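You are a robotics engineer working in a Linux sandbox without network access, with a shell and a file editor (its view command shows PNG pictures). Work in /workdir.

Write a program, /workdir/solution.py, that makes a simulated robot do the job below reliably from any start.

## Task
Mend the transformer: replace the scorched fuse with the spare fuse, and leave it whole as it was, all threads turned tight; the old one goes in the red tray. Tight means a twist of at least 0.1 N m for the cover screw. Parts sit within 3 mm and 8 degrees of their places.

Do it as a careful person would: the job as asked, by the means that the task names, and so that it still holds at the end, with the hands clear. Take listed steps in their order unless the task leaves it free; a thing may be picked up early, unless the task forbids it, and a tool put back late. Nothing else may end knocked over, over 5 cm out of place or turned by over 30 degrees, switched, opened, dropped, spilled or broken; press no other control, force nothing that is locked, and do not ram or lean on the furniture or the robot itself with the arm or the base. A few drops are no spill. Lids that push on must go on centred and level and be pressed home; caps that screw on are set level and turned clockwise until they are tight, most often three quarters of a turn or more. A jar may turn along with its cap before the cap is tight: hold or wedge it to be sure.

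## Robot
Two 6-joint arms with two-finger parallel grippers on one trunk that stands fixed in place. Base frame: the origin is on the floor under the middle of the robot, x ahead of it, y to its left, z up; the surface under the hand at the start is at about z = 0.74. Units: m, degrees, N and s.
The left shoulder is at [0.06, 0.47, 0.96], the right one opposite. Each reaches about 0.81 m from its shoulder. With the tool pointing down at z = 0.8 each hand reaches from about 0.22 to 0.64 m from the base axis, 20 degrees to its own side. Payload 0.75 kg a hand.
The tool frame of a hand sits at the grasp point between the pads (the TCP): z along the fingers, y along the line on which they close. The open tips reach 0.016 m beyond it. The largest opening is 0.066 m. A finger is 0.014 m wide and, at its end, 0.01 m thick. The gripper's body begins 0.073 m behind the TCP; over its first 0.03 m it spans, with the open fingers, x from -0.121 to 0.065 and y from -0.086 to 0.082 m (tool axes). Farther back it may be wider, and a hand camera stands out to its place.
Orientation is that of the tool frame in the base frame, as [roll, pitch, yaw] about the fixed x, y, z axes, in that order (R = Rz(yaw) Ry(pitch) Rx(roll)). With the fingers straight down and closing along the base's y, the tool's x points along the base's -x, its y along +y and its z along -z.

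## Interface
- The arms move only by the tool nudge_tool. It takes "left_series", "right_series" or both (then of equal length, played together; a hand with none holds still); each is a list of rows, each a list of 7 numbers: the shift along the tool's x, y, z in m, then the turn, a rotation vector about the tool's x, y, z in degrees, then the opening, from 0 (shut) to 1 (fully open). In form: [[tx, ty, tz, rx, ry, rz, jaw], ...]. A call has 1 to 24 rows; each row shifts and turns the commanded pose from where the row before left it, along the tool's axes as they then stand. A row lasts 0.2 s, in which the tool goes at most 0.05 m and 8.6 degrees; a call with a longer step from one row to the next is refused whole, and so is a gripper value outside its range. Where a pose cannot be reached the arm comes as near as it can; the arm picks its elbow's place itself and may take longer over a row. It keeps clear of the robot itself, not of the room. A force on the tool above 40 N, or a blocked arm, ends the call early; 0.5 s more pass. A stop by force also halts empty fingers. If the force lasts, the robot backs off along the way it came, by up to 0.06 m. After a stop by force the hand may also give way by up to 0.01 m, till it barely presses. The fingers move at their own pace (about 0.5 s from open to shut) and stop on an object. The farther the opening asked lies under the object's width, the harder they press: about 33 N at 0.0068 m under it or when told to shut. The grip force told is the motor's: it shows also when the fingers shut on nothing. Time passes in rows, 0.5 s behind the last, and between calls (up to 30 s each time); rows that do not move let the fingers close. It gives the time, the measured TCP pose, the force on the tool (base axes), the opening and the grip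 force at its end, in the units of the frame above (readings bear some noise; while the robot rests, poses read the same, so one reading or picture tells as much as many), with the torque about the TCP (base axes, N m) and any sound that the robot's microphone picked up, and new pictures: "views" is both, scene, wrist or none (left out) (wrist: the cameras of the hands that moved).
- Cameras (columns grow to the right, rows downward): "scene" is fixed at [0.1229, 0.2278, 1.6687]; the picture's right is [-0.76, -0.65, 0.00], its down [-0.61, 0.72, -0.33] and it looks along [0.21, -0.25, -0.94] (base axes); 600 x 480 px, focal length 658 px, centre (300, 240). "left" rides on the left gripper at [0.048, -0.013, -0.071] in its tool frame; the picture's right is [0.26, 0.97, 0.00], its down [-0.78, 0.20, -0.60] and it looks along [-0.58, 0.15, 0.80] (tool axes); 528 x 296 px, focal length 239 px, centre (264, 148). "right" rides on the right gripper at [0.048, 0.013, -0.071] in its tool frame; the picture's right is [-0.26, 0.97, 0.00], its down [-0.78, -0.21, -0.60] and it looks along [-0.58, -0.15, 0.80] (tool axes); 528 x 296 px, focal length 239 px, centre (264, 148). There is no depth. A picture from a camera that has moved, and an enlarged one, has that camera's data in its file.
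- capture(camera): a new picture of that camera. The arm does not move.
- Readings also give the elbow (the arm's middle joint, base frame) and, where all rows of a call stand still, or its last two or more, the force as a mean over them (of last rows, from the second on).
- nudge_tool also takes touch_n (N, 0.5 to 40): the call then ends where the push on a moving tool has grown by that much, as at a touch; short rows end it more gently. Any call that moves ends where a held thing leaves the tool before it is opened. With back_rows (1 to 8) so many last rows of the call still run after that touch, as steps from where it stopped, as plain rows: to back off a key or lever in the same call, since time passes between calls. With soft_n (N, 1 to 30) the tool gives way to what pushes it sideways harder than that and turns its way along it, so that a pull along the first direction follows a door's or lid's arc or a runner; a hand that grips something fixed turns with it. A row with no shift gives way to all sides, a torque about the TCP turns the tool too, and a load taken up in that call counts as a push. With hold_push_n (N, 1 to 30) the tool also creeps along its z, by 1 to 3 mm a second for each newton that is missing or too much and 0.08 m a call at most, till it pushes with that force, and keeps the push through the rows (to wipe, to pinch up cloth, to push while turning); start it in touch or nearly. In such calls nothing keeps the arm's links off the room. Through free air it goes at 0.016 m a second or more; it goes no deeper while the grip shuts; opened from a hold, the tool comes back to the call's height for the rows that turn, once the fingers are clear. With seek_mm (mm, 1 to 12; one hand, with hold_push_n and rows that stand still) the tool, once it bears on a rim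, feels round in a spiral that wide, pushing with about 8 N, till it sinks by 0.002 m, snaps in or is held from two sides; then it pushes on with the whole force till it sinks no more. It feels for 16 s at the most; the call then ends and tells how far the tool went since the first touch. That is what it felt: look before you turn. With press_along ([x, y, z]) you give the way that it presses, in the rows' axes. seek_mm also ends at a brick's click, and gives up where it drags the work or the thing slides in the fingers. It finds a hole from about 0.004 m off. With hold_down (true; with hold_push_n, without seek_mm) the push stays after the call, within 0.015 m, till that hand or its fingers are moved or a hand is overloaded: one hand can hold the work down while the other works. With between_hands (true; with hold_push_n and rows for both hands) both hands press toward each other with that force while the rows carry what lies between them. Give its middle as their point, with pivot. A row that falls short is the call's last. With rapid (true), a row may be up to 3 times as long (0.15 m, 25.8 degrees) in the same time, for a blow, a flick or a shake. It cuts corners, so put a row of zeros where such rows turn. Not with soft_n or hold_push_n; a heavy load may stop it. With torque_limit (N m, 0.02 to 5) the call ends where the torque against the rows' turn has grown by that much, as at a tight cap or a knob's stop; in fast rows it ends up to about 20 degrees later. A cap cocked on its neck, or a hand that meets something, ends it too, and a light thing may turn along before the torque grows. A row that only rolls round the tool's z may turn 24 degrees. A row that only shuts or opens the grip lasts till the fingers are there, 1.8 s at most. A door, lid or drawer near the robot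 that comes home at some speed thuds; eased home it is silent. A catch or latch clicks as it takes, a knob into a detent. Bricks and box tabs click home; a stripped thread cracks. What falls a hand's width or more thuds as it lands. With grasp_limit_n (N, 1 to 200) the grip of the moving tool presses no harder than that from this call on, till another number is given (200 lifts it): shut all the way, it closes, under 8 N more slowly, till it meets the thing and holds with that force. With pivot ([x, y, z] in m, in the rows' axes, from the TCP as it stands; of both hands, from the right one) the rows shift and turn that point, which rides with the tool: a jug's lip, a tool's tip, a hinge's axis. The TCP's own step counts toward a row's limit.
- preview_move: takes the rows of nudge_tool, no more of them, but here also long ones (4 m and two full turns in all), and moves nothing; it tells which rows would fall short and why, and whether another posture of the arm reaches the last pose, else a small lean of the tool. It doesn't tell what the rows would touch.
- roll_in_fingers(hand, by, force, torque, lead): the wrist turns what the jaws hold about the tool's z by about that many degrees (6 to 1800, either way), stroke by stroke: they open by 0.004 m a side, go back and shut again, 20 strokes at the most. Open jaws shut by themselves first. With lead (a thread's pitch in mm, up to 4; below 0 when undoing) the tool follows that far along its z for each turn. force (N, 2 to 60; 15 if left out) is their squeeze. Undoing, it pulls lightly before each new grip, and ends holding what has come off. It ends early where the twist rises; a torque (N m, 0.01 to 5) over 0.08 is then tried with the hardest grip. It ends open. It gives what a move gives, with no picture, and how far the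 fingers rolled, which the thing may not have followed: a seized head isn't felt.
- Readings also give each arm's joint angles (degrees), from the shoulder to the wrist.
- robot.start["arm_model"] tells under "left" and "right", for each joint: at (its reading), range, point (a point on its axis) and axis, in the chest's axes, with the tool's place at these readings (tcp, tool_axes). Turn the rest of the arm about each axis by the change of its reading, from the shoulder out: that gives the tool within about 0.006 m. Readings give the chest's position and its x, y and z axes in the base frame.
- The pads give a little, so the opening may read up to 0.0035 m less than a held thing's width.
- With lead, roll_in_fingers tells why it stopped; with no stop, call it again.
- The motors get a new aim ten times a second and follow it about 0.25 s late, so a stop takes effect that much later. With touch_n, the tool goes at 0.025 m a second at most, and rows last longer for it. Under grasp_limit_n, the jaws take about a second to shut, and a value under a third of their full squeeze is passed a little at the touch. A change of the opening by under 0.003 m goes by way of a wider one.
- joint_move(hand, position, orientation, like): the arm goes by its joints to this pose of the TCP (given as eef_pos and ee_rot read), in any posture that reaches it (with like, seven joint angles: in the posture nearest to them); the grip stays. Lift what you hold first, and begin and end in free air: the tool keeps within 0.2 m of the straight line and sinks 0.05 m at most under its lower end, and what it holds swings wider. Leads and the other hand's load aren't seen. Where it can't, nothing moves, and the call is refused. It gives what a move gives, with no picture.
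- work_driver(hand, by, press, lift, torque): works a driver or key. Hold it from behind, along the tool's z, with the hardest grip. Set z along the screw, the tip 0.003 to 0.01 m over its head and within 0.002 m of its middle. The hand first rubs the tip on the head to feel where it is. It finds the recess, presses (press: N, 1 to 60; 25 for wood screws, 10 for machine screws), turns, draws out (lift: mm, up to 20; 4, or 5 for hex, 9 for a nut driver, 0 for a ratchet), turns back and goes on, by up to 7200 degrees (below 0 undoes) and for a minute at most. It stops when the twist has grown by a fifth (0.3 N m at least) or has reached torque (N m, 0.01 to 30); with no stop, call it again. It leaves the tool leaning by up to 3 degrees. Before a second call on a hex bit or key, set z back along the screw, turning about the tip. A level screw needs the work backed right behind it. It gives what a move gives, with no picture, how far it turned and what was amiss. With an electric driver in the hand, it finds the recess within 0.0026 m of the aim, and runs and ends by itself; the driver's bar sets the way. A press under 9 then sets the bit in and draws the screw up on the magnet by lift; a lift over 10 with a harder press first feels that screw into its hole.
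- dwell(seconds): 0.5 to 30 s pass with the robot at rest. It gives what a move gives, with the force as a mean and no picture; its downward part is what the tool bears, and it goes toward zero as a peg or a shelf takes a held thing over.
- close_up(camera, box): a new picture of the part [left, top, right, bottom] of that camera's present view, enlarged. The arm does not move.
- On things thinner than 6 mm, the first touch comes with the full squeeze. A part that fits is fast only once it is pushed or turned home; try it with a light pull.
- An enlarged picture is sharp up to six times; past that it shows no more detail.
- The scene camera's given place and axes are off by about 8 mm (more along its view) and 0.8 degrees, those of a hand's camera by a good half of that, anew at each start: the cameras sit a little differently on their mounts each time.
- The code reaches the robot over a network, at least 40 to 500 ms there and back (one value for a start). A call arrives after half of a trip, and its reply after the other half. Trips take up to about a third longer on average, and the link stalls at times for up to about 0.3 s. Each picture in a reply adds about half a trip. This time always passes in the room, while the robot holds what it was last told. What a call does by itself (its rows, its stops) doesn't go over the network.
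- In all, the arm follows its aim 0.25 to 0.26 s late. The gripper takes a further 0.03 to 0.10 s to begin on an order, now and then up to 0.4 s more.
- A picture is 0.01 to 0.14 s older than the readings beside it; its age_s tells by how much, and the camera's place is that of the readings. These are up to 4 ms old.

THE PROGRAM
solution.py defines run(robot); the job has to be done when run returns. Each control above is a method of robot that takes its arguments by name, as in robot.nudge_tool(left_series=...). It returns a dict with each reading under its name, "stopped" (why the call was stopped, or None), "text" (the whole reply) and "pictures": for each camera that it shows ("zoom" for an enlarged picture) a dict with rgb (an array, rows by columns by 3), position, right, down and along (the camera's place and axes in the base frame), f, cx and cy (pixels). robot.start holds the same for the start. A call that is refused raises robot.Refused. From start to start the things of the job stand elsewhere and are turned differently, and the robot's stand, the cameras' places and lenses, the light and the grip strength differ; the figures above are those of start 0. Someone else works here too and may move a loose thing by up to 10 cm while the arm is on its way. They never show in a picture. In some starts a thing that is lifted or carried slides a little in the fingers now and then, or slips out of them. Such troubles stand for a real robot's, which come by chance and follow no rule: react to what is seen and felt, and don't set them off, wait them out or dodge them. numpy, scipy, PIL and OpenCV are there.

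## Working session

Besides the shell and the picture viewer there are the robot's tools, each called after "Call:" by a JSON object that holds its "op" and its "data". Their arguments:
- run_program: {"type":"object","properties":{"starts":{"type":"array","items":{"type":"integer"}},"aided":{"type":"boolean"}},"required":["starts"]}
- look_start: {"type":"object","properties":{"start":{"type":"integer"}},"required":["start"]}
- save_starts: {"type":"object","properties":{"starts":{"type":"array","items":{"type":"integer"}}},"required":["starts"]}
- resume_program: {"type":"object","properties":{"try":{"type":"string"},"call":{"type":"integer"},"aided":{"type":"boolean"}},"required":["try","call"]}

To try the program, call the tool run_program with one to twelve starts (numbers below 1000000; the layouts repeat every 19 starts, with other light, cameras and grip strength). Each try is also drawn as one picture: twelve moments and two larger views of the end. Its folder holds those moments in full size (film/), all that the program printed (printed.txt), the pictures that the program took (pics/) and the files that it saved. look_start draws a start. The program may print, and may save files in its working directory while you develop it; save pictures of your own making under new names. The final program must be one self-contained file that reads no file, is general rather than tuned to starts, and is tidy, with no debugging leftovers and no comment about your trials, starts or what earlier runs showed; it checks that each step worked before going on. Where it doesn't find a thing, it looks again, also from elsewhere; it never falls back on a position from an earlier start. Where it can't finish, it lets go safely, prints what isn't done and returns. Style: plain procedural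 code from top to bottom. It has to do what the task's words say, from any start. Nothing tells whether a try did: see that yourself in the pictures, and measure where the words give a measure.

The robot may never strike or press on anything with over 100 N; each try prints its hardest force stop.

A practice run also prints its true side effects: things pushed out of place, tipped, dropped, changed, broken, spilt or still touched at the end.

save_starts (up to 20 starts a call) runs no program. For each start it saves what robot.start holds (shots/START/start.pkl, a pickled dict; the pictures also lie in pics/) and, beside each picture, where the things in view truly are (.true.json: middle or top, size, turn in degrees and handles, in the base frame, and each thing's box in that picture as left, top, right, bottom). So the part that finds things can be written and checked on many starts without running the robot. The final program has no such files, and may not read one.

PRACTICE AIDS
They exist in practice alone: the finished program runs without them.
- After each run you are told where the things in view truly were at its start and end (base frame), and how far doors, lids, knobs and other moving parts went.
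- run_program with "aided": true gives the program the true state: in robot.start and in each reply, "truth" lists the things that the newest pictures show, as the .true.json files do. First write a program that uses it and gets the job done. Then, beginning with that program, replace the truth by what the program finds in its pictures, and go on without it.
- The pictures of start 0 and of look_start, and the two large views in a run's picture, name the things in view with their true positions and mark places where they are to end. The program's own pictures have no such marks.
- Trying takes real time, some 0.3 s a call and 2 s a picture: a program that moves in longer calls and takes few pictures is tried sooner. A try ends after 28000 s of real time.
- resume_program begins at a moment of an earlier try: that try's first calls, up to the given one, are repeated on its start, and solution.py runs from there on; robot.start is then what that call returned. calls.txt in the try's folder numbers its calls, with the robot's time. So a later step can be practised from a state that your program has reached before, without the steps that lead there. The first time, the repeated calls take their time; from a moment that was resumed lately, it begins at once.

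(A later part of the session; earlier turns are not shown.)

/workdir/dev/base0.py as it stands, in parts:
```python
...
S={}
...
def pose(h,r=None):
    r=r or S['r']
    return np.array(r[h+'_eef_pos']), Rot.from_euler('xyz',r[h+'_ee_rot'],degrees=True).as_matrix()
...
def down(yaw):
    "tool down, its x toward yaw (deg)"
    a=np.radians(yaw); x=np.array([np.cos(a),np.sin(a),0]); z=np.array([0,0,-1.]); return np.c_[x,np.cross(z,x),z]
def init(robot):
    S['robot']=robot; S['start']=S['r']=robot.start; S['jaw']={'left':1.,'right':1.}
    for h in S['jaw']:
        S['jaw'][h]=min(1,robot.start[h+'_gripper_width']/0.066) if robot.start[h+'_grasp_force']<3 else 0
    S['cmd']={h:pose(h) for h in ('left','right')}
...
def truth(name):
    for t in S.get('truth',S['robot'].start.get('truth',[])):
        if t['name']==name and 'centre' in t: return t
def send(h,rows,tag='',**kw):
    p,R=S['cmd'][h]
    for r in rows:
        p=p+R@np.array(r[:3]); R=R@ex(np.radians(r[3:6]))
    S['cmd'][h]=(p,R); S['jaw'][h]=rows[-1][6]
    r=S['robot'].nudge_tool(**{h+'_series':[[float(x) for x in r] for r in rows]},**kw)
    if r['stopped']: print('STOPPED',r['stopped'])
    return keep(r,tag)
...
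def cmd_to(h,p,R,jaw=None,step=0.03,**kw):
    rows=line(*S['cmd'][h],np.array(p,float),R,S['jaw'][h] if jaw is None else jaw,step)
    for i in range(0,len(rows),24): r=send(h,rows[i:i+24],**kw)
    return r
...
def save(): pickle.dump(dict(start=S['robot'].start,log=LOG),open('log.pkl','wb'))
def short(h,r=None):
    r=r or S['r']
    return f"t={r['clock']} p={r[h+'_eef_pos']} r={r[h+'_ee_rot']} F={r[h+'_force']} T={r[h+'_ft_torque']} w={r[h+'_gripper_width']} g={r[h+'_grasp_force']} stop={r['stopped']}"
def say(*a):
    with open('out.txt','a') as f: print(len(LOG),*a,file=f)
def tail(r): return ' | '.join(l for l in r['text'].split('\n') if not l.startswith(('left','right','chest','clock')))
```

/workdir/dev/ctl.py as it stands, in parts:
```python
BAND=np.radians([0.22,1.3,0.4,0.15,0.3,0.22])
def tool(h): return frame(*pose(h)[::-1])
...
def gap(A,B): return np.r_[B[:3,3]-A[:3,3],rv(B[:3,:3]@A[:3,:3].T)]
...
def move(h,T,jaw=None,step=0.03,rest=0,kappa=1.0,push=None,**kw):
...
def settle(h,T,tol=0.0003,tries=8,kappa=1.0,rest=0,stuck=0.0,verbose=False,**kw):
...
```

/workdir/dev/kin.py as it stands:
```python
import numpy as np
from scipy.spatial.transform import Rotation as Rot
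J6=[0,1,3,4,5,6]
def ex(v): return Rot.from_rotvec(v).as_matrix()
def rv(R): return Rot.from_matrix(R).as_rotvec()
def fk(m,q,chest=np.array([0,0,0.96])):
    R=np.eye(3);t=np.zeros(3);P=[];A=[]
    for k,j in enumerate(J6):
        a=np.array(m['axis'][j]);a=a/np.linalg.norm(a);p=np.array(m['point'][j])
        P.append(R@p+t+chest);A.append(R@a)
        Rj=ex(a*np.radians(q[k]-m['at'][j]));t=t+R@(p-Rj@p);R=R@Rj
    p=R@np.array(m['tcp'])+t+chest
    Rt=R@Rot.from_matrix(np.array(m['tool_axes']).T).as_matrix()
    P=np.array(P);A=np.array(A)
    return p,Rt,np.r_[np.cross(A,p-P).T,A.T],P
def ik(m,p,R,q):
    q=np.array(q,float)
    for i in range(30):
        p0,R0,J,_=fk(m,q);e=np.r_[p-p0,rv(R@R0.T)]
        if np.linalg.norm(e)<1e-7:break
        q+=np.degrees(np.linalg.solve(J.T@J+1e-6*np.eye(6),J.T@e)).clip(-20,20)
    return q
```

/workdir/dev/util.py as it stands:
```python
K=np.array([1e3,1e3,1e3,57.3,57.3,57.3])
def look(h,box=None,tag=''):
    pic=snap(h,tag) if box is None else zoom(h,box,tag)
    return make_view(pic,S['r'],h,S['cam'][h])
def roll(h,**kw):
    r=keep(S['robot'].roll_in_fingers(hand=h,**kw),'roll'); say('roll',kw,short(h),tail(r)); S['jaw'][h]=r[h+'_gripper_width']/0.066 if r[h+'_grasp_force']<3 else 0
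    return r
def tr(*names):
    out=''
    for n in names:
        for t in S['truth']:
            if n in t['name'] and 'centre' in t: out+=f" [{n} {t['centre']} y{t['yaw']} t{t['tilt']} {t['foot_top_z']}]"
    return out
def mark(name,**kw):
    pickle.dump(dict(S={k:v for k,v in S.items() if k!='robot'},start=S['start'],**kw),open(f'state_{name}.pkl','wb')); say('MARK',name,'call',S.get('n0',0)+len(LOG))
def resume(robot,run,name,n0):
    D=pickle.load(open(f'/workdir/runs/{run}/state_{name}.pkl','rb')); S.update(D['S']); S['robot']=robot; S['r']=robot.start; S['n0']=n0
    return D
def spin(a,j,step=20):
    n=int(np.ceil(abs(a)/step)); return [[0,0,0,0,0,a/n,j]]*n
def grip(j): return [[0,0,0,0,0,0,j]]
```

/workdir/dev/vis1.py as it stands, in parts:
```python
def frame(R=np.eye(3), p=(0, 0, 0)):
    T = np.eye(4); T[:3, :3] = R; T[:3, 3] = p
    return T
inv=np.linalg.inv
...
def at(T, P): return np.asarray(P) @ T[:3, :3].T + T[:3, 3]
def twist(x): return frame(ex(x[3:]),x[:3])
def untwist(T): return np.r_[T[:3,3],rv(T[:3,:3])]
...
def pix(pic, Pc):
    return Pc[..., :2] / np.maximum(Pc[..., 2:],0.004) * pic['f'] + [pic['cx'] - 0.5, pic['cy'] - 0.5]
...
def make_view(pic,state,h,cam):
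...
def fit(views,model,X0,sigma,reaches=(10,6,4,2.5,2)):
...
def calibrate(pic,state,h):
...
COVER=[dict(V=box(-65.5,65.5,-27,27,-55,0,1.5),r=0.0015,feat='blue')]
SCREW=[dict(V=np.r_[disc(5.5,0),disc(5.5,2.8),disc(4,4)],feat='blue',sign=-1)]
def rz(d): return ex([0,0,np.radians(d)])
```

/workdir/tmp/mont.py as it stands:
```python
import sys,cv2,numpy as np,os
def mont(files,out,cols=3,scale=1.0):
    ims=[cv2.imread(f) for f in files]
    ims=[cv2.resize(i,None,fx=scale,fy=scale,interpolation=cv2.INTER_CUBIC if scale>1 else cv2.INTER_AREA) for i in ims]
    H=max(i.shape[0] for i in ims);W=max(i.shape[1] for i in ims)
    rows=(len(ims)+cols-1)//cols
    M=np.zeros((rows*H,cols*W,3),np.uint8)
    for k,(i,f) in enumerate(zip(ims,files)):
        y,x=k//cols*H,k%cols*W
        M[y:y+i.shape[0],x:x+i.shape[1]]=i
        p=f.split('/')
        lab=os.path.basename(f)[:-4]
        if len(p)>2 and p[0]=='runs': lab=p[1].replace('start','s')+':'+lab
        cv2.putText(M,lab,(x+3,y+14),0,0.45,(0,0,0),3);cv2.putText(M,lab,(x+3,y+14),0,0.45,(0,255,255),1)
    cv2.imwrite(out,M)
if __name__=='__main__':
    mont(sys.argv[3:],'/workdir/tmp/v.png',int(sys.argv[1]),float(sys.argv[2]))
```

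```bash
cd /workdir; python3 -c "
import pickle,json,numpy as np,glob
s=pickle.load(open('shots/0/start.pkl','rb'))
for h in ('left','right'): print(s['arm_model'][h]['range'], s['arm_model'][h]['at'])
for i in range(19):
    T={}
    for f in glob.glob(f'shots/{i}/pics/*.true.json'):
        for t in json.load(open(f))['things']:
            if 'centre' in t: T[t['name']]=t
    g=lambda n: (T[n]['centre'][:2],T[n]['yaw']) if n in T else None
    print(i,'C',g('blue transformer cover'),'S',g('spare fuse'),'T',g('red tray'),'D',g('wooden tool stand'),'L',g('transformer leaflet'),[ (n,t['centre'],t['size']) for n,t in T.items() if not any(k in n for k in('transformer','fuse','tray','stand','screw'))])
"; sed -n 1,12p runs/007_start4/out.txt | cut -c1-420; cat runs/007_start4/printed.txt | tail -20 | cut -c1-400
```

```text
[[-175.0, 175.0], [-104.0, 70.0], [0.0, 0.0], [2.0, 178.0], [-175.0, 175.0], [-105.0, 126.0], [-175.0, 175.0]] [59.76, 7.84, 0.0, 75.44, -0.06, 97.52, 59.58]
[[-175.0, 175.0], [-104.0, 70.0], [0.0, 0.0], [2.0, 178.0], [-175.0, 175.0], [-105.0, 126.0], [-175.0, 175.0]] [53.96, 25.65, 0.0, 67.52, 0.18, 87.82, 53.66]
0 C ([0.262, 0.002], -103.0) S ([0.212, 0.216], -86.0) T ([0.369, -0.012], 95.0) D ([0.414, -0.21], -65.0) L ([0.616, 0.048], -91.0) []
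1 C ([0.299, -0.031], -12.0) S ([0.318, 0.114], -97.0) T ([0.44, 0.13], -90.0) D ([0.471, -0.282], -84.0) L ([0.701, -0.036], -82.0) []
2 C ([0.299, -0.169], -86.0) S ([0.225, 0.092], -90.0) T ([0.357, -0.023], -18.0) D ([0.431, -0.255], -71.0) L ([0.662, -0.046], -88.0) []
3 C ([0.357, -0.12], -126.0) S ([0.291, 0.144], -82.0) T ([0.392, 0.099], -173.0) D ([0.465, -0.307], -122.0) L ([0.66, -0.127], -97.0) []
4 C ([0.34, -0.063], -119.0) S ([0.277, 0.166], -92.0) T ([0.44, 0.13], -90.0) D ([0.455, -0.314], -117.0) L None []
5 C ([0.526, -0.128], -79.0) S ([0.369, 0.029], -69.0) T ([0.54, 0.08], -90.0) D ([0.433, -0.32], -128.0) L None []
6 C ([0.353, -0.268], -75.0) S ([0.402, 0.047], -105.0) T ([0.451, -0.096], -19.0) D ([0.504, -0.323], -65.0) L None []
7 C ([0.526, -0.149], -154.0) S ([0.437, 0.012], -83.0) T ([0.54, 0.03], -90.0) D ([0.411, -0.325], -95.0) L None []
8 C ([0.296, -0.04], -95.0) S ([0.425, 0.104], -76.0) T ([0.412, -0.072], 70.0) D ([0.375, -0.311], -78.0) L ([0.74, -0.047], -85.0) []
9 C ([0.312, -0.173], -79.0) S ([0.265, 0.098], -105.0) T ([0.404, 0.005], -35.0) D ([0.289, -0.378], -62.0) L ([0.659, -0.129], -82.0) []
10 C ([0.288, -0.197], -112.0) S ([0.244, -0.001], -100.0) T ([0.347, -0.044], -88.0) D ([0.297, -0.402], -107.0) L ([0.599, -0.067], -98.0) []
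11 C ([0.457, -0.089], -116.0) S ([0.34, 0.084], -98.0) T ([0.321, -0.056], 91.0) D ([0.467, -0.271], -123.0) L ([0.695, -0.025], -73.0) []
12 C ([0.24, -0.211], -82.0) S ([0.319, 0.141], -111.0) T ([0.351, -0.036], -117.0) D ([0.402, -0.295], -67.0) L ([0.609, -0.085], -93.0) []
13 C ([0.279, -0.302], -72.0) S ([0.224, -0.074], -97.0) T ([0.44, -0.02], -90.0) D ([0.448, -0.483], -116.0) L ([0.649, -0.125], -77.0) []
14 C ([0.414, -0.08], -114.0) S ([0.403, 0.129], -84.0) T ([0.274, 0.178], -1.0) D ([0.433, -0.296], -116.0) L ([0.674, -0.037], -109.0) []
15 C ([0.351, -0.15], -155.0) S ([0.23, 0.092], -98.0) T ([0.37, -0.002], 7.0) D ([0.393, -0.292], -121.0) L ([0.585, -0.172], -83.0) [('roll of paper tape', [0.72, 0.33, 0.752], [0.112, 0.112, 0.025])]
16 C ([0.226, -0.036], -83.0) S ([0.382, 0.23], -110.0) T ([0.371, 0.047], -148.0) D ([0.298, -0.248], -71.0) L ([0.602, 0.091], -96.0) []
17 C ([0.276, -0.062], -117.0) S ([0.239, 0.098], -83.0) T ([0.338, 0.14], -108.0) D ([0.278, -0.323], -58.0) L ([0.619, -0.046], -75.0) [('roll of paper tape', [0.72, 0.33, 0.752], [0.112, 0.112, 0.025])]
18 C ([0.348, -0.161], -81.0) S ([0.202, 0.078], -53.0) T ([0.345, 0.021], 81.0) D ([0.337, -0.37], -68.0) L ([0.597, -0.15], -98.0) []
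8 0.04 0.956989247311828 [ 0.07  1.22  2.23  0.06  0.59 -0.16] t=11.1 p=[0.3369, -0.0578, 0.8377] r=[178.4, 1.5, -118.7] F=[3.1, 4.9, -4.2] T=[0.02, 0.05, -0.01] w=0.0221 g=0.0 stop=None
11 0.028 0.9479166666666666 [-0.36 -0.17 -0.79 -0.01 -0.31  0.09] t=13.8 p=[0.3382, -0.0576, 0.8288] r=[178.3, 2.3, -119.0] F=[1.0, 1.8, 3.6] T=[-0.18, 0.17, 0.02] w=0.0221 g=0.2 stop=None
12 [ 1.6  -0.57 -2.46 -0.02  0.5  -0.09] t=15.3 p=[0.3375, -0.059, 0.8174] r=[178.3, 1.5, -118.8] F=[-1.9, -5.8, 7.8] T=[-0.01, 0.0, -0.05] w=0.0221 g=0.0 stop=None
13 0 [   1.23   -0.59   -2.75   -0.51    0.32 -168.51] 7, -0.0587, 0.8177] r=[-178.2, -1.3, 49.6] F=[2.3, 1.3, 13.4] T=[-0.37, 0.24, -0.05] w=0.0097 g=28.2 stop=None   [screw [0.34, -0.063, 0.796] y49.0 t0 [0.788, 0.804]] [base [0.333, -0.075, 0.768] y-119.0 t0 [0.74, 0.797]]
14    [-3.62 11.11 -2.43  0.06 -0.72  9.67]   [cover screw [0.339, -0.071, 0.796] y50.0 t0 [0.788, 0.804]]
15 1 [  -0.98   11.7    -1.91   -0.2    -0.12 -169.21] .328, -0.0508, 0.8173] r=[-177.9, -1.5, 50.3] F=[-3.9, -1.9, 4.8] T=[0.13, 0.05, -0.03] w=0.0 g=20.3 stop=None   [screw [0.339, -0.071, 0.796] y62.0 t0 [0.788, 0.804]] [base [0.332, -0.084, 0.768] y-118.0 t0 [0.74, 0.797]]
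16    [ 3.64 -2.26 -2.48  0.44  0.9  10.52]   [cover screw [0.339, -0.073, 0.797] y-115.0 t0 [0.789, 0.805]]
18 2 [ -1.02  -0.38  -2.16   0.35  -0.03 -28.19] 1 stop=stopped in row 6 (right hand): the held thing left the tool; the commanded pose is now the measured one stopped in row 6 (right hand): the held thing left the tool; the commanded pose is now the measured one  [screw [0.338, -0.074, 0.797] y-99.0 t0 [0.789, 0.805]] [base [0.332, -0.086, 0.768] y-118.0 t0 [0.74, 0.797]]
19    [  3.52 -17.95  -3.24   1.07  -1.09 152.72]   [cover screw [0.332, -0.062, 0.797] y-86.0 t0 [0.789, 0.805]]
20 3 [ -4.61   1.85  -4.77   0.52  -0.81 -27.19] [0.3384, -0.0525, 0.82] r=[-179.9, 3.2, -91.7] F=[2.6, 4.6, 0.5] T=[0.14, -0.14, -0.01] w=0.0 g=21.5 stop=None   [screw [0.33, -0.065, 0.797] y-140.0 t0 [0.789, 0.805]] [base [0.323, -0.077, 0.768] y-121.0 t0 [0.74, 0.797]]
21    [  0.35 -13.12  -3.49   0.07  -1.14 152.92]   [cover screw [0.327, -0.068, 0.797] y-12.0 t0 [0.789, 0.805]]
23 4 [ -1.57   2.21  -2.87   0.32  -0.34 -27.19] =[0.3366, -0.0549, 0.818] r=[179.8, 2.8, -91.7] F=[0.5, 2.6, 0.4] T=[-0.14, 0.12, 0.02] w=0.0 g=21.9 stop=None   [screw [0.327, -0.068, 0.797] y-13.0 t0 [0.789, 0.805]] [base [0.319, -0.08, 0.768] y-122.0 t0 [0.74, 0.797]]
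STOPPED stopped in row 6 (right hand): the held thing left the tool; the commanded pose is now the measured one
```

```bash
cd /workdir; cat > dev/e6.py <<'EOF'
PAD=np.array([0.004,0,0])
def turn_rows(a,j,lead=0.0):
    n=int(np.ceil(abs(a)/20)); R=rz(a/n); d=PAD-R@PAD
    return [[d[0],d[1],lead*a/n/360,0,0,a/n,j]]*n
def run(robot):
    init(robot); h='right'
    S['cam']={h:calibrate(robot.start['pictures'][h],robot.start,h)[0] for h in('left','right')}
    c=truth('blue transformer cover'); C=np.array(c['centre'][:2]+[0.8]); yaw=c['yaw']
    p,R=pose('left'); cmd_to('left',[0.3,0.3,1.05],R)
    az=np.degrees(np.arctan2(C[1]+0.47,C[0]-0.06)); y0=180+az-110
    cmd_to(h,[C[0],C[1],1.05],down(y0))
    X=frame(rz(yaw),C)
    def G(z): return frame(down(y0-yaw),[0,0,z])@frame(p=-PAD)
    move(h,X@G(0.07),jaw=0.33,rest=2)
    X,cov,q,n=fit([look(h)],COVER+SCREW,X,[0.02]*3+[0.06]*3,(40,30,20,12,8,5,3,2,2))
    for z in (0.035,0.022):
        settle(h,X@G(z),tol=0.001,tries=2,kappa=0.7,rest=2)
        X,cov,q,n=fit([look(h)],COVER+SCREW,X,[0.003]*3+[0.01]*3)
        say(z,q,untwist(inv(G(z))@inv(X)@tool(h))*K,short(h))
    rise=0
    for i in range(20):
        g=G(0.016+max(0.0003,rise-0.001))
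        move(h,X@g,rest=2,kappa=0.5)
        say(i,'at',untwist(inv(g)@inv(X)@tool(h))*K,S['r'][h+'_force'],S['r'][h+'_joint angles'][6])
        r=send(h,grip(0)*2+turn_rows(-220,0,0.001)+grip(0),rapid=True,views='wrist'); rise+=0.00061
        say('  turned',untwist(inv(X)@tool(h)@frame(p=PAD))[:3]*1e3,short(h)[-100:],tail(r),tr('cover screw','base'))
        if i>=8: mark(f's{i}',X=X,rise=rise)
        if r['stopped']: break
        r=send(h,grip(0.33)+turn_rows(220,0.33)+grip(0.33),rapid=True,views='wrist')
        v=make_view(r['pictures'][h],r,h,S['cam'][h])
        X2,cov,q,n=fit([v],COVER+[dict(SCREW[0],V=SCREW[0]['V']+[0,0,rise])],X,[0.003]*3+[0.01]*3,(16,10,6,4,2.5,2))
        say('  back',round(q,2),untwist(inv(X)@X2)*K,untwist(inv(g)@inv(X2)@tool(h))*K,tail(r)[:60],tr('cover screw'))
        X=X2
    save()
EOF
cat > mk.sh <<'EOF'
#!/bin/bash
cd /workdir; cat dev/base0.py dev/kin.py dev/vis1.py dev/ctl.py dev/util.py "$@" > solution.py; python3 -m pyflakes solution.py 2>/dev/null | grep -v -e redefinition -e 'imported but' | head; python3 -c "import ast;ast.parse(open('/workdir/solution.py').read())"
EOF
chmod +x mk.sh; ./mk.sh dev/e6.py
```

```text
(no output)
```

Call:
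{"op": "run_program", "data": {"starts": [4], "aided": true}}

```text
start 4: the program ran to its end; ended at 181 s after 70 calls; force stops 0; side effects: none; picture: runs/008_start4/film.png
truly, at the start (base frame, m): transformer base middle [0.333, -0.075, 0.768], turned -119.0 degrees; blue transformer cover middle [0.34, -0.063, 0.772], turned -119.0 degrees; spare fuse middle [0.277, 0.166, 0.764], turned -92.0 degrees; cover screw middle [0.34, -0.063, 0.796], turned -119.0 degrees; red tray top [0.44, 0.13, 0.744], turned -90.0 degrees; wooden fuse rest middle [0.277, 0.148, 0.751], turned -92.0 degrees; orange screwdriver middle [0.452, -0.318, 0.85], turned -123.0 degrees; red tray middle [0.44, 0.13, 0.752], turned -90.0 degrees; wooden tool stand middle [0.455, -0.314, 0.773], turned -117.0 degrees
truly, at the end (base frame, m): transformer base middle [0.357, -0.059, 0.768], turned -116.0 degrees; blue transformer cover middle [0.364, -0.047, 0.772], turned -116.0 degrees; spare fuse middle [0.277, 0.166, 0.764], turned -92.0 degrees; cover screw middle [0.364, -0.047, 0.797], turned -13.0 degrees; red tray top [0.44, 0.13, 0.744], turned -90.0 degrees; red tray middle [0.44, 0.13, 0.752], turned -90.0 degrees; wooden fuse rest middle [0.277, 0.148, 0.751], turned -92.0 degrees; wooden tool stand middle [0.455, -0.314, 0.773], turned -117.0 degrees; transformer leaflet middle [0.71, -0.021, 0.873], turned -105.0 degrees
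```

```bash
cd /workdir; cat runs/008_start4/out.txt | sed -e 's/cover screw/cs/g' -e 's/  */ /g' | cut -c1-290
```

```text
7 0.035 0.6013986013986014 [ 2.42 -0.7 6.13 0.76 -0.66 0.01] t=9.8 p=[0.3369, -0.0596, 0.8288] r=[-179.7, -0.6, 125.6] F=[5.6, 8.4, -4.0] T=[0.02, -0.16, 0.03] w=0.022 g=0.1 stop=None
10 0.022 0.7254901960784313 [-0.1 -0.46 1.4 0.01 -0.53 0.23] t=12.5 p=[0.339, -0.062, 0.8211] r=[179.4, -1.2, 125.4] F=[3.1, 2.5, 2.1] T=[-0.28, 0.07, 0.0] w=0.022 g=0.0 stop=None
11 0 at [ 0.06 -0.31 -1.69 0.22 0.18 -0.06] [-0.8, 0.4, 3.6] 108.3
12 turned [-0.17 1.52 17.91] 9, 0.8186] r=[-178.5, 1.3, -14.5] F=[4.4, 5.8, 5.5] T=[-0.19, -0.01, 0.03] w=0.0092 g=28.0 stop=None [cs [0.34, -0.063, 0.797] y99.0 t0 [0.789, 0.805]] [base [0.333, -0.075, 0.768] y-119.0 t0 [0.74, 0.797]]
13 back 0.85 [ 0.22 0.84 -1.12 0.02 0.55 -0.03] [17.17 -2.73 -1.12 0.51 0.78 -2.07] [cs [0.34, -0.063, 0.797] y99.0 t0 [0.789, 0.805]]
14 1 at [-12.27 2.02 -2.23 0.38 -0.47 1.41] [5.3, 8.3, -0.2] 108.7
15 turned [ 4.72 17.6 18.44] 705, 0.8174] r=[-178.6, 0.4, -17.1] F=[6.9, 8.6, -1.0] T=[-0.14, 0.23, -0.04] w=0.0 g=21.7 stop=None [cs [0.34, -0.063, 0.797] y99.0 t0 [0.789, 0.805]] [base [0.333, -0.075, 0.768] y-119.0 t0 [0.74, 0.797]]
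16 back 0.1 [-0.33 -0.14 -0.63 -0.02 0. -0.01] [-0.36 -2.07 -4.03 0.33 -0.16 -0.49] [cs [0.359, -0.048, 0.797] y158.0 t0 [0.789, 0.805]]
17 2 at [ 0.18 -1.3 -3.69 0.11 -0.07 0.31] [-9.5, -4.4, 10.5] 108.8
18 turned [-3.92 14.96 18.84] 613, 0.8175] r=[-177.1, 0.1, -17.2] F=[6.9, 11.7, 2.6] T=[-0.13, -0.03, 0.04] w=0.0 g=20.0 stop=None [cs [0.358, -0.048, 0.797] y158.0 t0 [0.789, 0.805]] [base [0.352, -0.06, 0.768] y-118.0 t0 [0.74, 0.797]]
19 back 0.32 [ 0.43 6.93 0.8 0.24 -0.08 0.61] [13. -3.26 -1.1 -0.06 0.58 0.72] [cs [0.36, -0.046, 0.797] y-129.0 t0 [0.789, 0.805]]
20 3 at [ 5.36 -2.28 -1.08 0.28 0.3 -0.28] [-4.5, 5.5, 4.3] 107.3
21 turned [ 0.24 25.67 18.4 ] 0736, 0.8174] r=[-177.9, -0.3, -16.5] F=[8.7, 10.8, 4.8] T=[-0.22, 0.1, 0.01] w=0.0 g=19.7 stop=None [cs [0.36, -0.046, 0.797] y-123.0 t0 [0.789, 0.805]] [base [0.353, -0.058, 0.768] y-118.0 t0 [0.74, 0.797]]
22 back 0.42 [-0.81 2.56 1.33 0.19 -0.01 0.14] [-1.7 -1.5 0.35 0.44 -0.02 0.05] [cs [0.36, -0.046, 0.797] y-123.0 t0 [0.789, 0.805]]
23 4 at [-9.72 4.02 0.47 -0.41 0.03 2.05] [1.4, 3.5, 2.0] 107.9
24 turned [-0.15 20.45 16.83] 712, 0.8173] r=[-177.8, -0.6, -16.6] F=[7.5, 10.3, 1.7] T=[-0.08, 0.16, -0.1] w=0.0 g=21.7 stop=None [cs [0.36, -0.046, 0.797] y-123.0 t0 [0.789, 0.805]] [base [0.354, -0.058, 0.768] y-118.0 t0 [0.74, 0.797]]
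25 back 0.33 [-0.03 -0.32 -0.41 -0. 0.21 -0.13] [-21.24 6.89 0.1 -0.31 -0.98 1.9 ] [cs [0.36, -0.046, 0.797] y-123.0 t0 [0.789, 0.805]]
26 5 at [ 2.98 -0.78 0.7 0.12 -0.04 0.52] [2.0, 2.5, -1.9] 108.0
27 turned [-0.18 -2.66 16.72] 603, 0.8172] r=[-178.0, 0.5, -14.1] F=[7.2, 11.1, -2.7] T=[-0.27, 0.05, 0.05] w=0.0 g=21.5 stop=None [cs [0.36, -0.046, 0.797] y-124.0 t0 [0.789, 0.805]] [base [0.354, -0.058, 0.768] y-118.0 t0 [0.74, 0.797]]
28 back 0.4 [-1.79 0.14 -0.04 -0.01 0.07 0.14] [11.74 -2.09 -3.56 -0.27 0.57 -0.92] [cs [0.36, -0.046, 0.797] y-138.0 t0 [0.789, 0.805]]
29 6 at [11.1 -2.07 -2.77 -0.26 0.57 -1.12] [0.0, 7.9, 6.0] 106.8
30 turned [ 1.82 11.93 17.33] .0674, 0.8175] r=[-178.2, -0.1, -15.3] F=[7.2, 8.6, 0.9] T=[-0.18, 0.01, 0.0] w=0.0 g=21.4 stop=None [cs [0.36, -0.046, 0.797] y-136.0 t0 [0.789, 0.805]] [base [0.354, -0.058, 0.768] y-118.0 t0 [0.74, 0.797]]
31 back 0.4 [ 2.58 -0.06 0.77 -0.07 0.14 0.15] [13.51 -2.44 0.48 0.33 0.15 -1.08] [cs [0.362, -0.046, 0.797] y-114.0 t1 [0.789, 0.806]]
32 7 at [-23.88 5.6 0.06 0.14 -0.74 2.5 ] [6.3, 7.9, -0.8] 107.0
33 turned [ 5.72 23. 18. ] 0.8185] r=[-178.4, -0.1, -16.1] F=[3.6, 5.0, -2.0] T=[-0.05, -0.07, 0.02] w=0.0001 g=22.1 stop=None [cs [0.363, -0.048, 0.797] y-79.0 t0 [0.789, 0.805]] [base [0.357, -0.06, 0.768] y-116.0 t0 [0.74, 0.797]]
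34 back 0.43 [ 0.07 4.05 -1.03 0.01 -0.32 1.27] [-17.04 3.17 -1.94 -0.23 -0.48 3.28] [cs [0.363, -0.048, 0.797] y-79.0 t0 [0.789, 0.805]]
35 8 at [-0.72 -0.76 -0.77 -0.06 -0.31 0.38] [-7.0, -7.8, 1.8] 105.7
36 turned [ 0.03 2.01 17.48] , 0.8175] r=[-178.4, 0.6, -13.2] F=[5.3, 6.3, -0.7] T=[-0.09, 0.16, -0.08] w=0.0002 g=21.7 stop=None [cs [0.363, -0.048, 0.797] y-79.0 t0 [0.789, 0.805]] [base [0.357, -0.06, 0.768] y-116.0 t0 [0.74, 0.797]]
36 MARK s8 call 36
37 back 0.4 [1.53 0.38 0.61 0. 0.15 0.39] [20.74 -1.65 0.98 0.18 0.71 -2.4 ] [cs [0.364, -0.048, 0.798] y-30.0 t1 [0.79, 0.806]]
38 9 at [-22.65 2.15 3.04 0.52 -0.92 3.26] [7.7, 9.2, -1.7] 105.9
39 turned [ 8.44 21.93 17.56] 0832, 0.8175] r=[-179.1, 0.0, -15.4] F=[7.2, 7.9, -3.1] T=[-0.22, 0.05, 0.07] w=0.0 g=22.1 stop=None [cs [0.363, -0.048, 0.797] y-11.0 t0 [0.789, 0.805]] [base [0.357, -0.06, 0.768] y-116.0 t0 [0.74, 0.797]]
39 MARK s9 call 39
40 back 0.38 [-0.02 0.32 -0.15 0. 0.13 -0.11] [-19.83 1.39 1.42 0.65 -1.17 2.75] [cs [0.363, -0.048, 0.797] y-11.0 t0 [0.789, 0.805]]
41 10 at [-1.37 -2.06 1.99 0.5 -0.32 0.37] [1.6, 3.3, -3.3] 105.0
42 turned [ 0.2 0.76 20.09] .0669, 0.8205] r=[-177.8, 0.4, -12.5] F=[8.0, 11.7, -4.2] T=[-0.2, 0.16, 0.0] w=0.0 g=22.1 stop=None [cs [0.363, -0.048, 0.797] y-11.0 t0 [0.789, 0.805]] [base [0.357, -0.06, 0.768] y-116.0 t0 [0.74, 0.797]]
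42 MARK s10 call 42
43 back 0.41 [-5.1 -0.13 0.4 -0.08 0.02 0.18] [-1.39 -5.12 -0.11 0.09 0.11 0.16] [cs [0.363, -0.048, 0.797] y-11.0 t0 [0.789, 0.805]]
44 11 at [-0.51 -0.58 -4.25 -0.3 0.02 -0.04] [-5.7, -8.0, 1.8] 104.4
45 turned [-0.15 2.52 20.72] 0628, 0.8217] r=[-177.9, 0.2, -12.4] F=[5.3, 6.9, -1.6] T=[-0.2, 0.17, -0.03] w=0.0 g=22.7 stop=None [cs [0.363, -0.048, 0.797] y-11.0 t0 [0.789, 0.805]] [base [0.357, -0.06, 0.768] y-116.0 t0 [0.74, 0.797]]
45 MARK s11 call 45
46 back 0.48 [-5.17 -0.4 -0.17 0.12 0. 0.01] [-2.34 -3.82 0.55 0.25 -0.08 -0.14] [cs [0.363, -0.047, 0.797] y-12.0 t0 [0.789, 0.805]]
47 12 at [-1.59 -1.68 -1.46 -0.06 0.02 0.16] [-4.5, -5.7, -0.8] 104.7
48 turned [ 1.28 2.67 20.82] .0593, 0.8218] r=[-178.0, 0.4, -12.6] F=[6.5, 8.5, -2.0] T=[-0.22, 0.17, 0.0] w=0.0 g=21.9 stop=None [cs [0.363, -0.047, 0.797] y-12.0 t0 [0.789, 0.805]] [base [0.357, -0.06, 0.768] y-116.0 t0 [0.74, 0.797]]
48 MARK s12 call 48
49 back 0.48 [-3.94 -0.03 -0.45 -0.21 0.04 0.05] [-1.6 -2.95 -1.71 -0.01 -0.2 0.31] [cs [0.364, -0.047, 0.797] y-13.0 t0 [0.789, 0.805]]
50 13 at [-1.25 -1.53 -2.35 -0.21 -0.2 0.31] [-6.1, -6.8, -1.3] 105.0
51 turned [ 0.42 2.84 22.49] .0552, 0.8232] r=[-177.7, 0.5, -12.2] F=[4.2, 4.6, -2.5] T=[0.0, -0.05, 0.01] w=0.0 g=21.8 stop=None [cs [0.364, -0.047, 0.797] y-13.0 t0 [0.789, 0.805]] [base [0.357, -0.059, 0.768] y-116.0 t0 [0.74, 0.797]]
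51 MARK s13 call 51
52 back 0.45 [-1.23 0.12 0.22 0.02 0.13 0.08] [ 0.13 -1.49 -0.14 0.33 -0.12 -0.21] [cs [0.364, -0.047, 0.797] y-13.0 t0 [0.789, 0.805]]
53 14 at [-0.56 -0.64 0.67 0.01 -0.04 0.39] [4.3, 5.6, -1.6] 104.9
54 turned [-0.22 3.38 23.73] 9, 0.8247] r=[-177.4, 0.3, -12.5] F=[6.0, 9.0, -1.2] T=[-0.21, 0.06, 0.02] w=0.0002 g=22.0 stop=None [cs [0.364, -0.047, 0.797] y-13.0 t0 [0.789, 0.805]] [base [0.357, -0.059, 0.768] y-116.0 t0 [0.74, 0.797]]
54 MARK s14 call 54
55 back 0.53 [-2.19 0.28 -0.7 -0.4 0.47 0.21] [-1.28 -0.18 -2.22 -0.04 -0.5 0.5 ] [cs [0.364, -0.047, 0.797] y-13.0 t0 [0.789, 0.805]]
56 15 at [-1.18 -0.48 -1.42 0.06 -0.1 0.52] [-0.6, 1.1, -0.7] 104.2
57 turned [ 0.58 2.59 25.77] 0528, 0.8261] r=[-177.0, 0.7, -11.8] F=[2.7, 3.4, -1.4] T=[0.01, -0.01, 0.03] w=0.0 g=21.8 stop=None [cs [0.364, -0.047, 0.797] y-13.0 t0 [0.789, 0.805]] [base [0.357, -0.059, 0.768] y-116.0 t0 [0.74, 0.797]]
57 MARK s15 call 57
58 back 0.51 [-2.91 0.1 0.07 -0.13 0.13 0.13] [-1.37 -1.02 -3.36 -0.26 -0.17 0.35] [cs [0.364, -0.047, 0.797] y-13.0 t0 [0.789, 0.805]]
59 16 at [-1.25 -1.17 -2.75 -0.26 -0.17 0.35] [-3.3, -4.0, -0.6] 104.0
60 turned [ 1.09 2.06 25.27] , 0.8258] r=[-176.8, 0.9, -11.8] F=[5.8, 7.0, -0.6] T=[-0.17, 0.21, -0.06] w=0.0001 g=21.9 stop=None [cs [0.364, -0.047, 0.797] y-13.0 t0 [0.789, 0.805]] [base [0.357, -0.059, 0.768] y-116.0 t0 [0.74, 0.797]]
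60 MARK s16 call 60
61 back 0.66 [-2.4 0.02 -0.21 0.12 0.05 -0. ] [-0.49 -2.62 -1.84 0.26 0.14 -0.25] [cs [0.364, -0.047, 0.797] y-13.0 t0 [0.789, 0.805]]
62 17 at [-0.74 -2.31 -1.33 0.25 0.13 -0.05] [-3.6, -4.9, 0.3] 103.5
63 turned [ 0.84 2.15 24.46] .0481, 0.8249] r=[-177.0, 0.5, -11.9] F=[5.6, 8.0, -0.9] T=[-0.2, 0.05, 0.03] w=0.0 g=21.8 stop=None [cs [0.364, -0.047, 0.797] y-13.0 t0 [0.789, 0.805]] [base [0.357, -0.059, 0.768] y-116.0 t0 [0.74, 0.797]]
63 MARK s17 call 63
64 back 0.68 [-3.26 -0.49 0.59 0.32 0.12 0.1 ] [-2.48 -1.05 -0.46 0.09 0.05 0.44] [cs [0.364, -0.047, 0.797] y-13.0 t0 [0.789, 0.805]]
65 18 at [-2.36 -0.57 0.27 -0.1 0.07 0.04] [4.7, 6.9, 0.0] 103.8
66 turned [ 1.75 1.12 24.41] 0454, 0.8256] r=[-177.1, 0.4, -11.2] F=[5.7, 7.9, -1.3] T=[-0.15, 0.01, 0.01] w=0.0 g=22.2 stop=None [cs [0.364, -0.047, 0.797] y-13.0 t0 [0.789, 0.805]] [base [0.357, -0.059, 0.768] y-116.0 t0 [0.74, 0.797]]
66 MARK s18 call 66
67 back 0.72 [-0.28 0.27 0.12 0.06 -0.03 0.1 ] [-0.7 -0.83 0.36 0.42 0.15 -0.17] [cs [0.364, -0.047, 0.797] y-13.0 t0 [0.789, 0.805]]
68 19 at [-0.91 -0.11 1.19 0.1 0.04 0.23] [7.2, 10.5, -2.4] 104.2
69 turned [ 1.13 0.66 25.77] 0.8271] r=[-176.8, 0.0, -12.1] F=[9.1, 11.4, -3.4] T=[-0.19, 0.22, -0.05] w=0.0001 g=21.8 stop=None [cs [0.364, -0.047, 0.797] y-13.0 t0 [0.789, 0.805]] [base [0.357, -0.059, 0.768] y-116.0 t0 [0.74, 0.797]]
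69 MARK s19 call 69
70 back 0.76 [ 0.03 -0.48 -0.08 -0.11 -0.17 -0.06] [ 0.58 0.06 -2.21 -0.38 -0.18 -0.23] [cs [0.364, -0.047, 0.797] y-13.0 t0 [0.789, 0.805]]
```

```bash
cd /workdir; ls runs/008_start4/pics/*.png | head -12; python3 tmp/mont.py 2 1.4 $(ls runs/008_start4/pics/*right.png | sed -n 2,7p)
```

```text
runs/008_start4/pics/000_left.png
runs/008_start4/pics/000_right.png
runs/008_start4/pics/000_scene.png
runs/008_start4/pics/005_right.png
runs/008_start4/pics/008_right.png
runs/008_start4/pics/012_right.png
runs/008_start4/pics/014_right.png
runs/008_start4/pics/016_right.png
runs/008_start4/pics/018_right.png
runs/008_start4/pics/020_right.png
runs/008_start4/pics/022_right.png
runs/008_start4/pics/024_right.png
```

View /workdir/tmp/v.png

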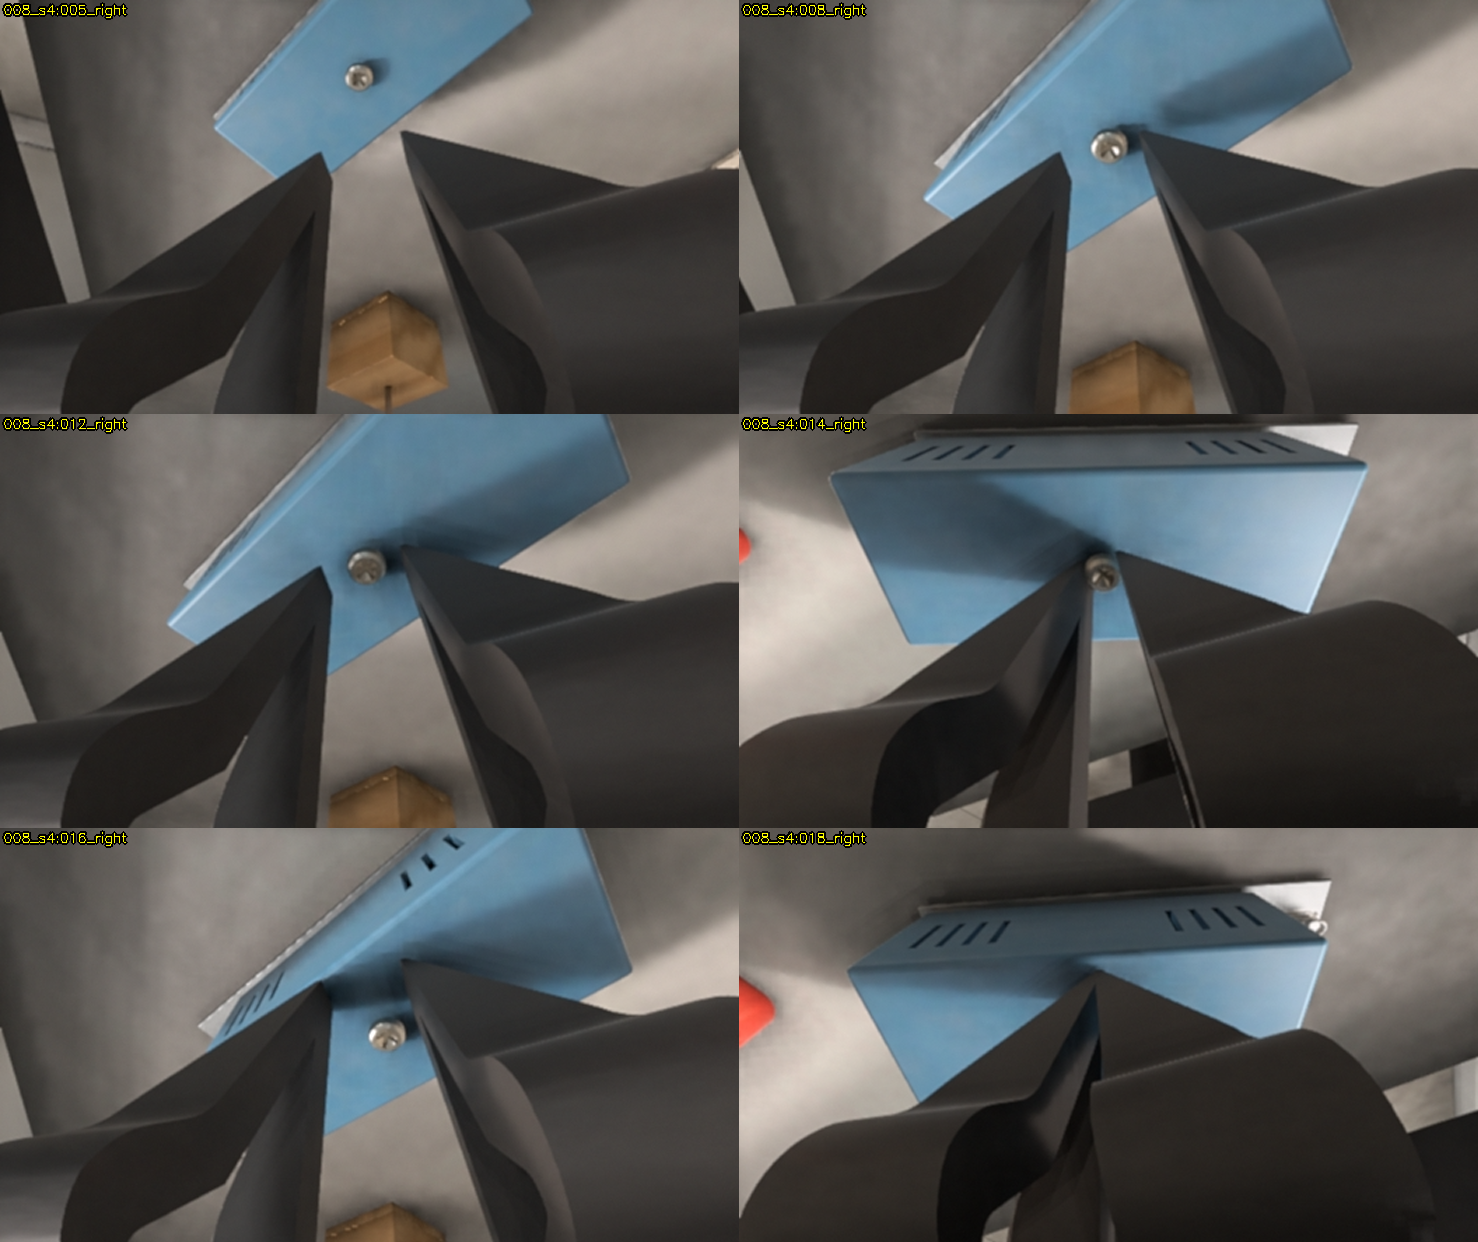

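```bash
cd /workdir; cat > dev/a7.py <<'EOF'
import sys
for f in ('base0','kin','vis1','ctl','util'): exec(open(f'/workdir/dev/{f}.py').read())
D=pickle.load(open(f'runs/{sys.argv[1]}/log.pkl','rb')); h=sys.argv[2]; m=D['start']['arm_model'][h]
for i,l in enumerate(D['log']):
    s=l['state']
    if 'clock' not in l['reply']: continue
    q=np.array(s[h+'_joint angles'])[J6]; J=fk(m,q)[2]
    A=frame(*pose(h,s)[::-1]); B=frame(*l['cmd'][h][::-1])
    print(i+1,np.degrees(np.linalg.solve(J,gap(A,B))),J.T@np.r_[s[h+'_force'],s[h+'_ft_torque']],round(q[5]))
EOF
python3 dev/a7.py 008_start4 right | sed -n '1,12p;40,64p'
```

```text
1 [ 0.01 -0.04  0.05 -0.08 -0.08  0.  ] [-0.48  0.03  0.15 -0.27  0.01  0.03] 51
2 [ 0.25  0.48 -0.49  0.07  0.2   0.29] [ 0.37  0.98  3.46  0.11  2.78 -0.02] 110
3 [-0.1   0.42  0.01  0.22  0.3  -0.04] [ 0.23 -1.52 -1.08  0.13  0.01  0.01] 110
5 [ 0.14  0.33  0.28  0.39 -0.21  0.15] [-0.36 -1.19 -0.09 -0.24  0.6  -0.06] 110
6 [ 0.09 -1.27  0.29  0.35 -0.08 -0.1 ] [ 0.06  0.55 -2.42 -0.1  -2.12 -0.03] 110
8 [-0.3  -0.04  0.68  0.61 -0.27 -0.31] [ 0.42 -1.7  -1.56  0.01 -0.31 -0.05] 109
9 [-0.2  -0.    0.47  0.56 -0.15 -0.5 ] [-0.57 -1.3  -1.6  -0.27 -0.5   0.  ] 109
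11 [-0.12  0.17  0.61  0.32 -0.55 -0.23] [ 0.48 -1.47 -0.62  0.05  0.31 -0.03] 108
12 [ 0.11 -0.04  0.84  0.22 -0.64 -0.17] [-0.19 -3.6  -3.81 -0.13 -1.32 -0.03] -111
13 [-1.69 -0.35  1.17 -0.45 -0.07  0.57] [ 2.17 -3.19 -5.45  0.84 -2.7  -0.06] 107
14 [-0.44 -0.73  1.05 -0.21 -0.76  0.4 ] [ 0.28 -1.06 -3.12  0.21 -1.72  0.01] 109
15 [ 0.1  -0.69  0.79  0.16 -0.52 -0.54] [-0.33 -0.83 -3.32  0.03 -1.95  0.05] -109
43 [-0.1  -1.33  2.17  0.03 -1.72  0.22] [-0.   -0.04 -2.65  0.05 -1.86  0.  ] 104
44 [-0.08  0.02  1.69  0.02 -1.56  0.25] [-0.09  0.18  2.62  0.04  1.72  0.05] 104
45 [ 0.08 -1.07  2.48  0.24 -1.73 -0.36] [-0.19 -0.14 -2.27 -0.   -1.47  0.04] -114
46 [-0.17 -1.1   2.61  0.1  -1.89  0.23] [ 0.46 -0.41 -2.19  0.1  -1.46 -0.04] 104
47 [-0.04 -0.58  1.93  0.09 -1.66  0.3 ] [0.13 1.03 2.32 0.   1.11 0.01] 105
48 [ 0.16 -1.41  2.73  0.08 -2.06 -0.17] [-0.2  -0.2  -2.8  -0.03 -1.85  0.01] -114
49 [-0.14 -1.2   2.92  0.07 -2.14  0.11] [ 0.62  0.1  -1.51  0.23 -1.3  -0.  ] 105
50 [-0.14 -0.56  2.22  0.35 -1.91 -0.45] [ 0.5   1.68  3.2   0.09  1.62 -0.02] 105
51 [ 0.19 -1.43  3.12  0.06 -2.26 -0.17] [-0.38  0.39 -1.42 -0.16 -1.25 -0.01] -114
52 [-0.22 -1.34  3.14  0.11 -2.43  0.18] [-0.07  0.29 -2.07 -0.01 -1.57 -0.02] 104
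53 [-0.28 -1.37  2.89  0.14 -2.4  -0.09] [-0.12  0.1  -1.67  0.09 -1.14  0.02] 105
54 [ 0.05 -1.57  3.31  0.17 -2.52 -0.26] [ 0.17 -0.64 -3.06  0.01 -1.94 -0.02] -114
55 [-0.16 -1.45  3.37  0.12 -2.49  0.12] [-0.15 -0.63 -2.72 -0.07 -1.66 -0.01] 105
56 [-0.12 -1.21  3.24  0.23 -2.67 -0.49] [ 0.6   0.53  0.26  0.14  0.15 -0.01] 104
57 [ 0.11 -1.4   3.5   0.12 -2.79 -0.09] [-0.09  0.12 -1.06 -0.04 -0.87 -0.03] -115
58 [-0.15 -1.25  3.6   0.22 -2.6  -0.23] [ 0.38 -0.62 -1.86  0.23 -1.08  0.01] 104
59 [-0.12 -0.59  2.93  0.48 -2.23 -0.68] [ 0.18  0.82  1.71 -0.04  0.87 -0.02] 104
60 [ 0.16 -1.23  3.53  0.08 -2.54 -0.4 ] [-0.42 -0.65 -2.57  0.01 -1.55  0.07] -115
61 [-0.18 -1.2   3.73  0.13 -2.77  0.  ] [ 0.26 -0.67 -2.23  0.07 -1.28 -0.06] 103
62 [-0.09 -0.77  3.18 -0.16 -2.96  0.36] [ 0.02  0.81  2.07 -0.03  1.36  0.02] 104
63 [-0.01 -1.41  3.81  0.29 -2.95 -0.4 ] [ 0.04 -0.66 -2.77 -0.04 -1.75 -0.03] -115
64 [-0.16 -1.36  4.14  0.3  -3.   -0.3 ] [-0.13 -0.35 -1.76  0.08 -1.13  0.05] 104
65 [ 0.09 -1.11  3.58  0.23 -2.49 -0.15] [ 0.09 -0.89 -2.5   0.08 -1.44  0.04] 104
66 [-0.   -1.6   4.13  0.32 -3.12 -0.25] [-0.07 -0.51 -2.7  -0.07 -1.81 -0.01] -115
67 [-0.02 -1.6   4.4   0.09 -3.31  0.08] [ 0.24 -0.2  -1.53  0.16 -1.04  0.01] 104
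```

```bash
cd /workdir; cat > dev/ctl2.py <<'EOF'
PAD=np.array([0.004,0,0])
def play(h,path,**kw):
    "path: list of (pose relative to the present command, jaw)"
    T=np.eye(4); rows=[]
    for B,j in path:
        x=untwist(inv(T)@B); row=np.r_[x[:3].round(4),np.degrees(x[3:]).round(1)]
        T=T@twist(np.r_[row[:3],np.radians(row[3:])]); rows.append([*row,round(j,3)])
    for i in range(0,len(rows),24):
        r=send(h,rows[i:i+24],**kw)
        if r['stopped']: break
    return r
def about(a,dz=0.0): return frame(p=PAD+[0,0,dz])@frame(rz(a))@frame(p=-PAD)
def arc(a,j,lead=0.0,T=np.eye(4)):
    n=int(np.ceil(abs(a)/22)); return [(T@about(a*k/n,lead*a*k/n/360),j) for k in range(1,n+1)]
I4=np.eye(4)
def head(v,X,rise=0):
    P=at(X,[0,0,rise+0.002]); C=at(inv(v['cam']),P); u=pix(v,C); r=0.0057*v['f']/C[2]
    b=v['blue']/np.maximum(v['lum'],0.15)
    return u,r
EOF
cat > dev/e7.py <<'EOF'
def run(robot):
    init(robot); h='right'
    S['cam']={h:calibrate(robot.start['pictures'][h],robot.start,h)[0] for h in('left','right')}
    c=truth('blue transformer cover'); C=np.array(c['centre'][:2]+[0.8]); yaw=c['yaw']
    p,R=pose('left'); cmd_to('left',[0.3,0.3,1.05],R)
    az=np.degrees(np.arctan2(C[1]+0.47,C[0]-0.06)); y0=180+az-120
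    cmd_to(h,[C[0],C[1],1.05],down(y0))
    X=frame(rz(yaw),C); J=0.3
    def G(z): return frame(down(y0-yaw),[0,0,z])@frame(p=-PAD)
    move(h,X@G(0.07),jaw=J,rest=2)
    X,cov,q,n=fit([look(h)],COVER+SCREW,X,[0.02]*3+[0.06]*3,(40,30,20,12,8,5,3,2,2))
    for z in (0.035,0.024):
        settle(h,X@G(z),tol=0.001,tries=2,kappa=0.7,rest=2)
        X,cov,q,n=fit([look(h)],COVER+SCREW,X,[0.003]*3+[0.01]*3)
    rise=0
    for i in range(18):
        g=G(0.016+max(0.0005,rise-0.001))
        for k in range(3):
            move(h,X@g,rest=1,kappa=0.8 if k==0 else 0.5); e=untwist(inv(g)@inv(X)@tool(h))*K
            say(i,'at',e[:3],S['r'][h+'_force'])
            if abs(e[0])<2.5 and abs(e[1])<2.5 and e[2]>-2.0: break
        r=play(h,[(I4,0)]*2+arc(-240,0,0.001),rapid=True,views='wrist' if i>11 else 'none'); rise+=0.00066
        say('  turned',untwist(inv(X)@tool(h)@frame(p=PAD))[:3]*1e3,r[h+'_gripper_width'],tail(r),tr('cover screw'))
        if i>=8: mark(f's{i}',X=X,rise=rise)
        if r['stopped']: break
        U=frame(p=[0,0,-0.013])
        r=play(h,[(I4,J)]*2+[(U,J)]*2+arc(240,J,T=U),rapid=True,views='wrist'); S['play'][h][1]=-BAND[1]/2
        v=make_view(r['pictures'][h],r,h,S['cam'][h])
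        X2,cov,q,n=fit([v],COVER+[dict(SCREW[0],V=SCREW[0]['V']+[0,0,rise])],X,[0.003]*3+[0.01]*3,(16,10,6,4,2.5,2))
        say('  back',round(q,2),untwist(inv(X)@X2)[:3]*1e3,untwist(inv(g)@inv(X2)@tool(h))[:3]*1e3,tail(r)[:60],tr('cover screw'))
        X=X2
        if r['stopped'] or q<0.4: break
    save()
EOF
./mk.sh dev/ctl2.py dev/e7.py
```

```text
(no output)
```

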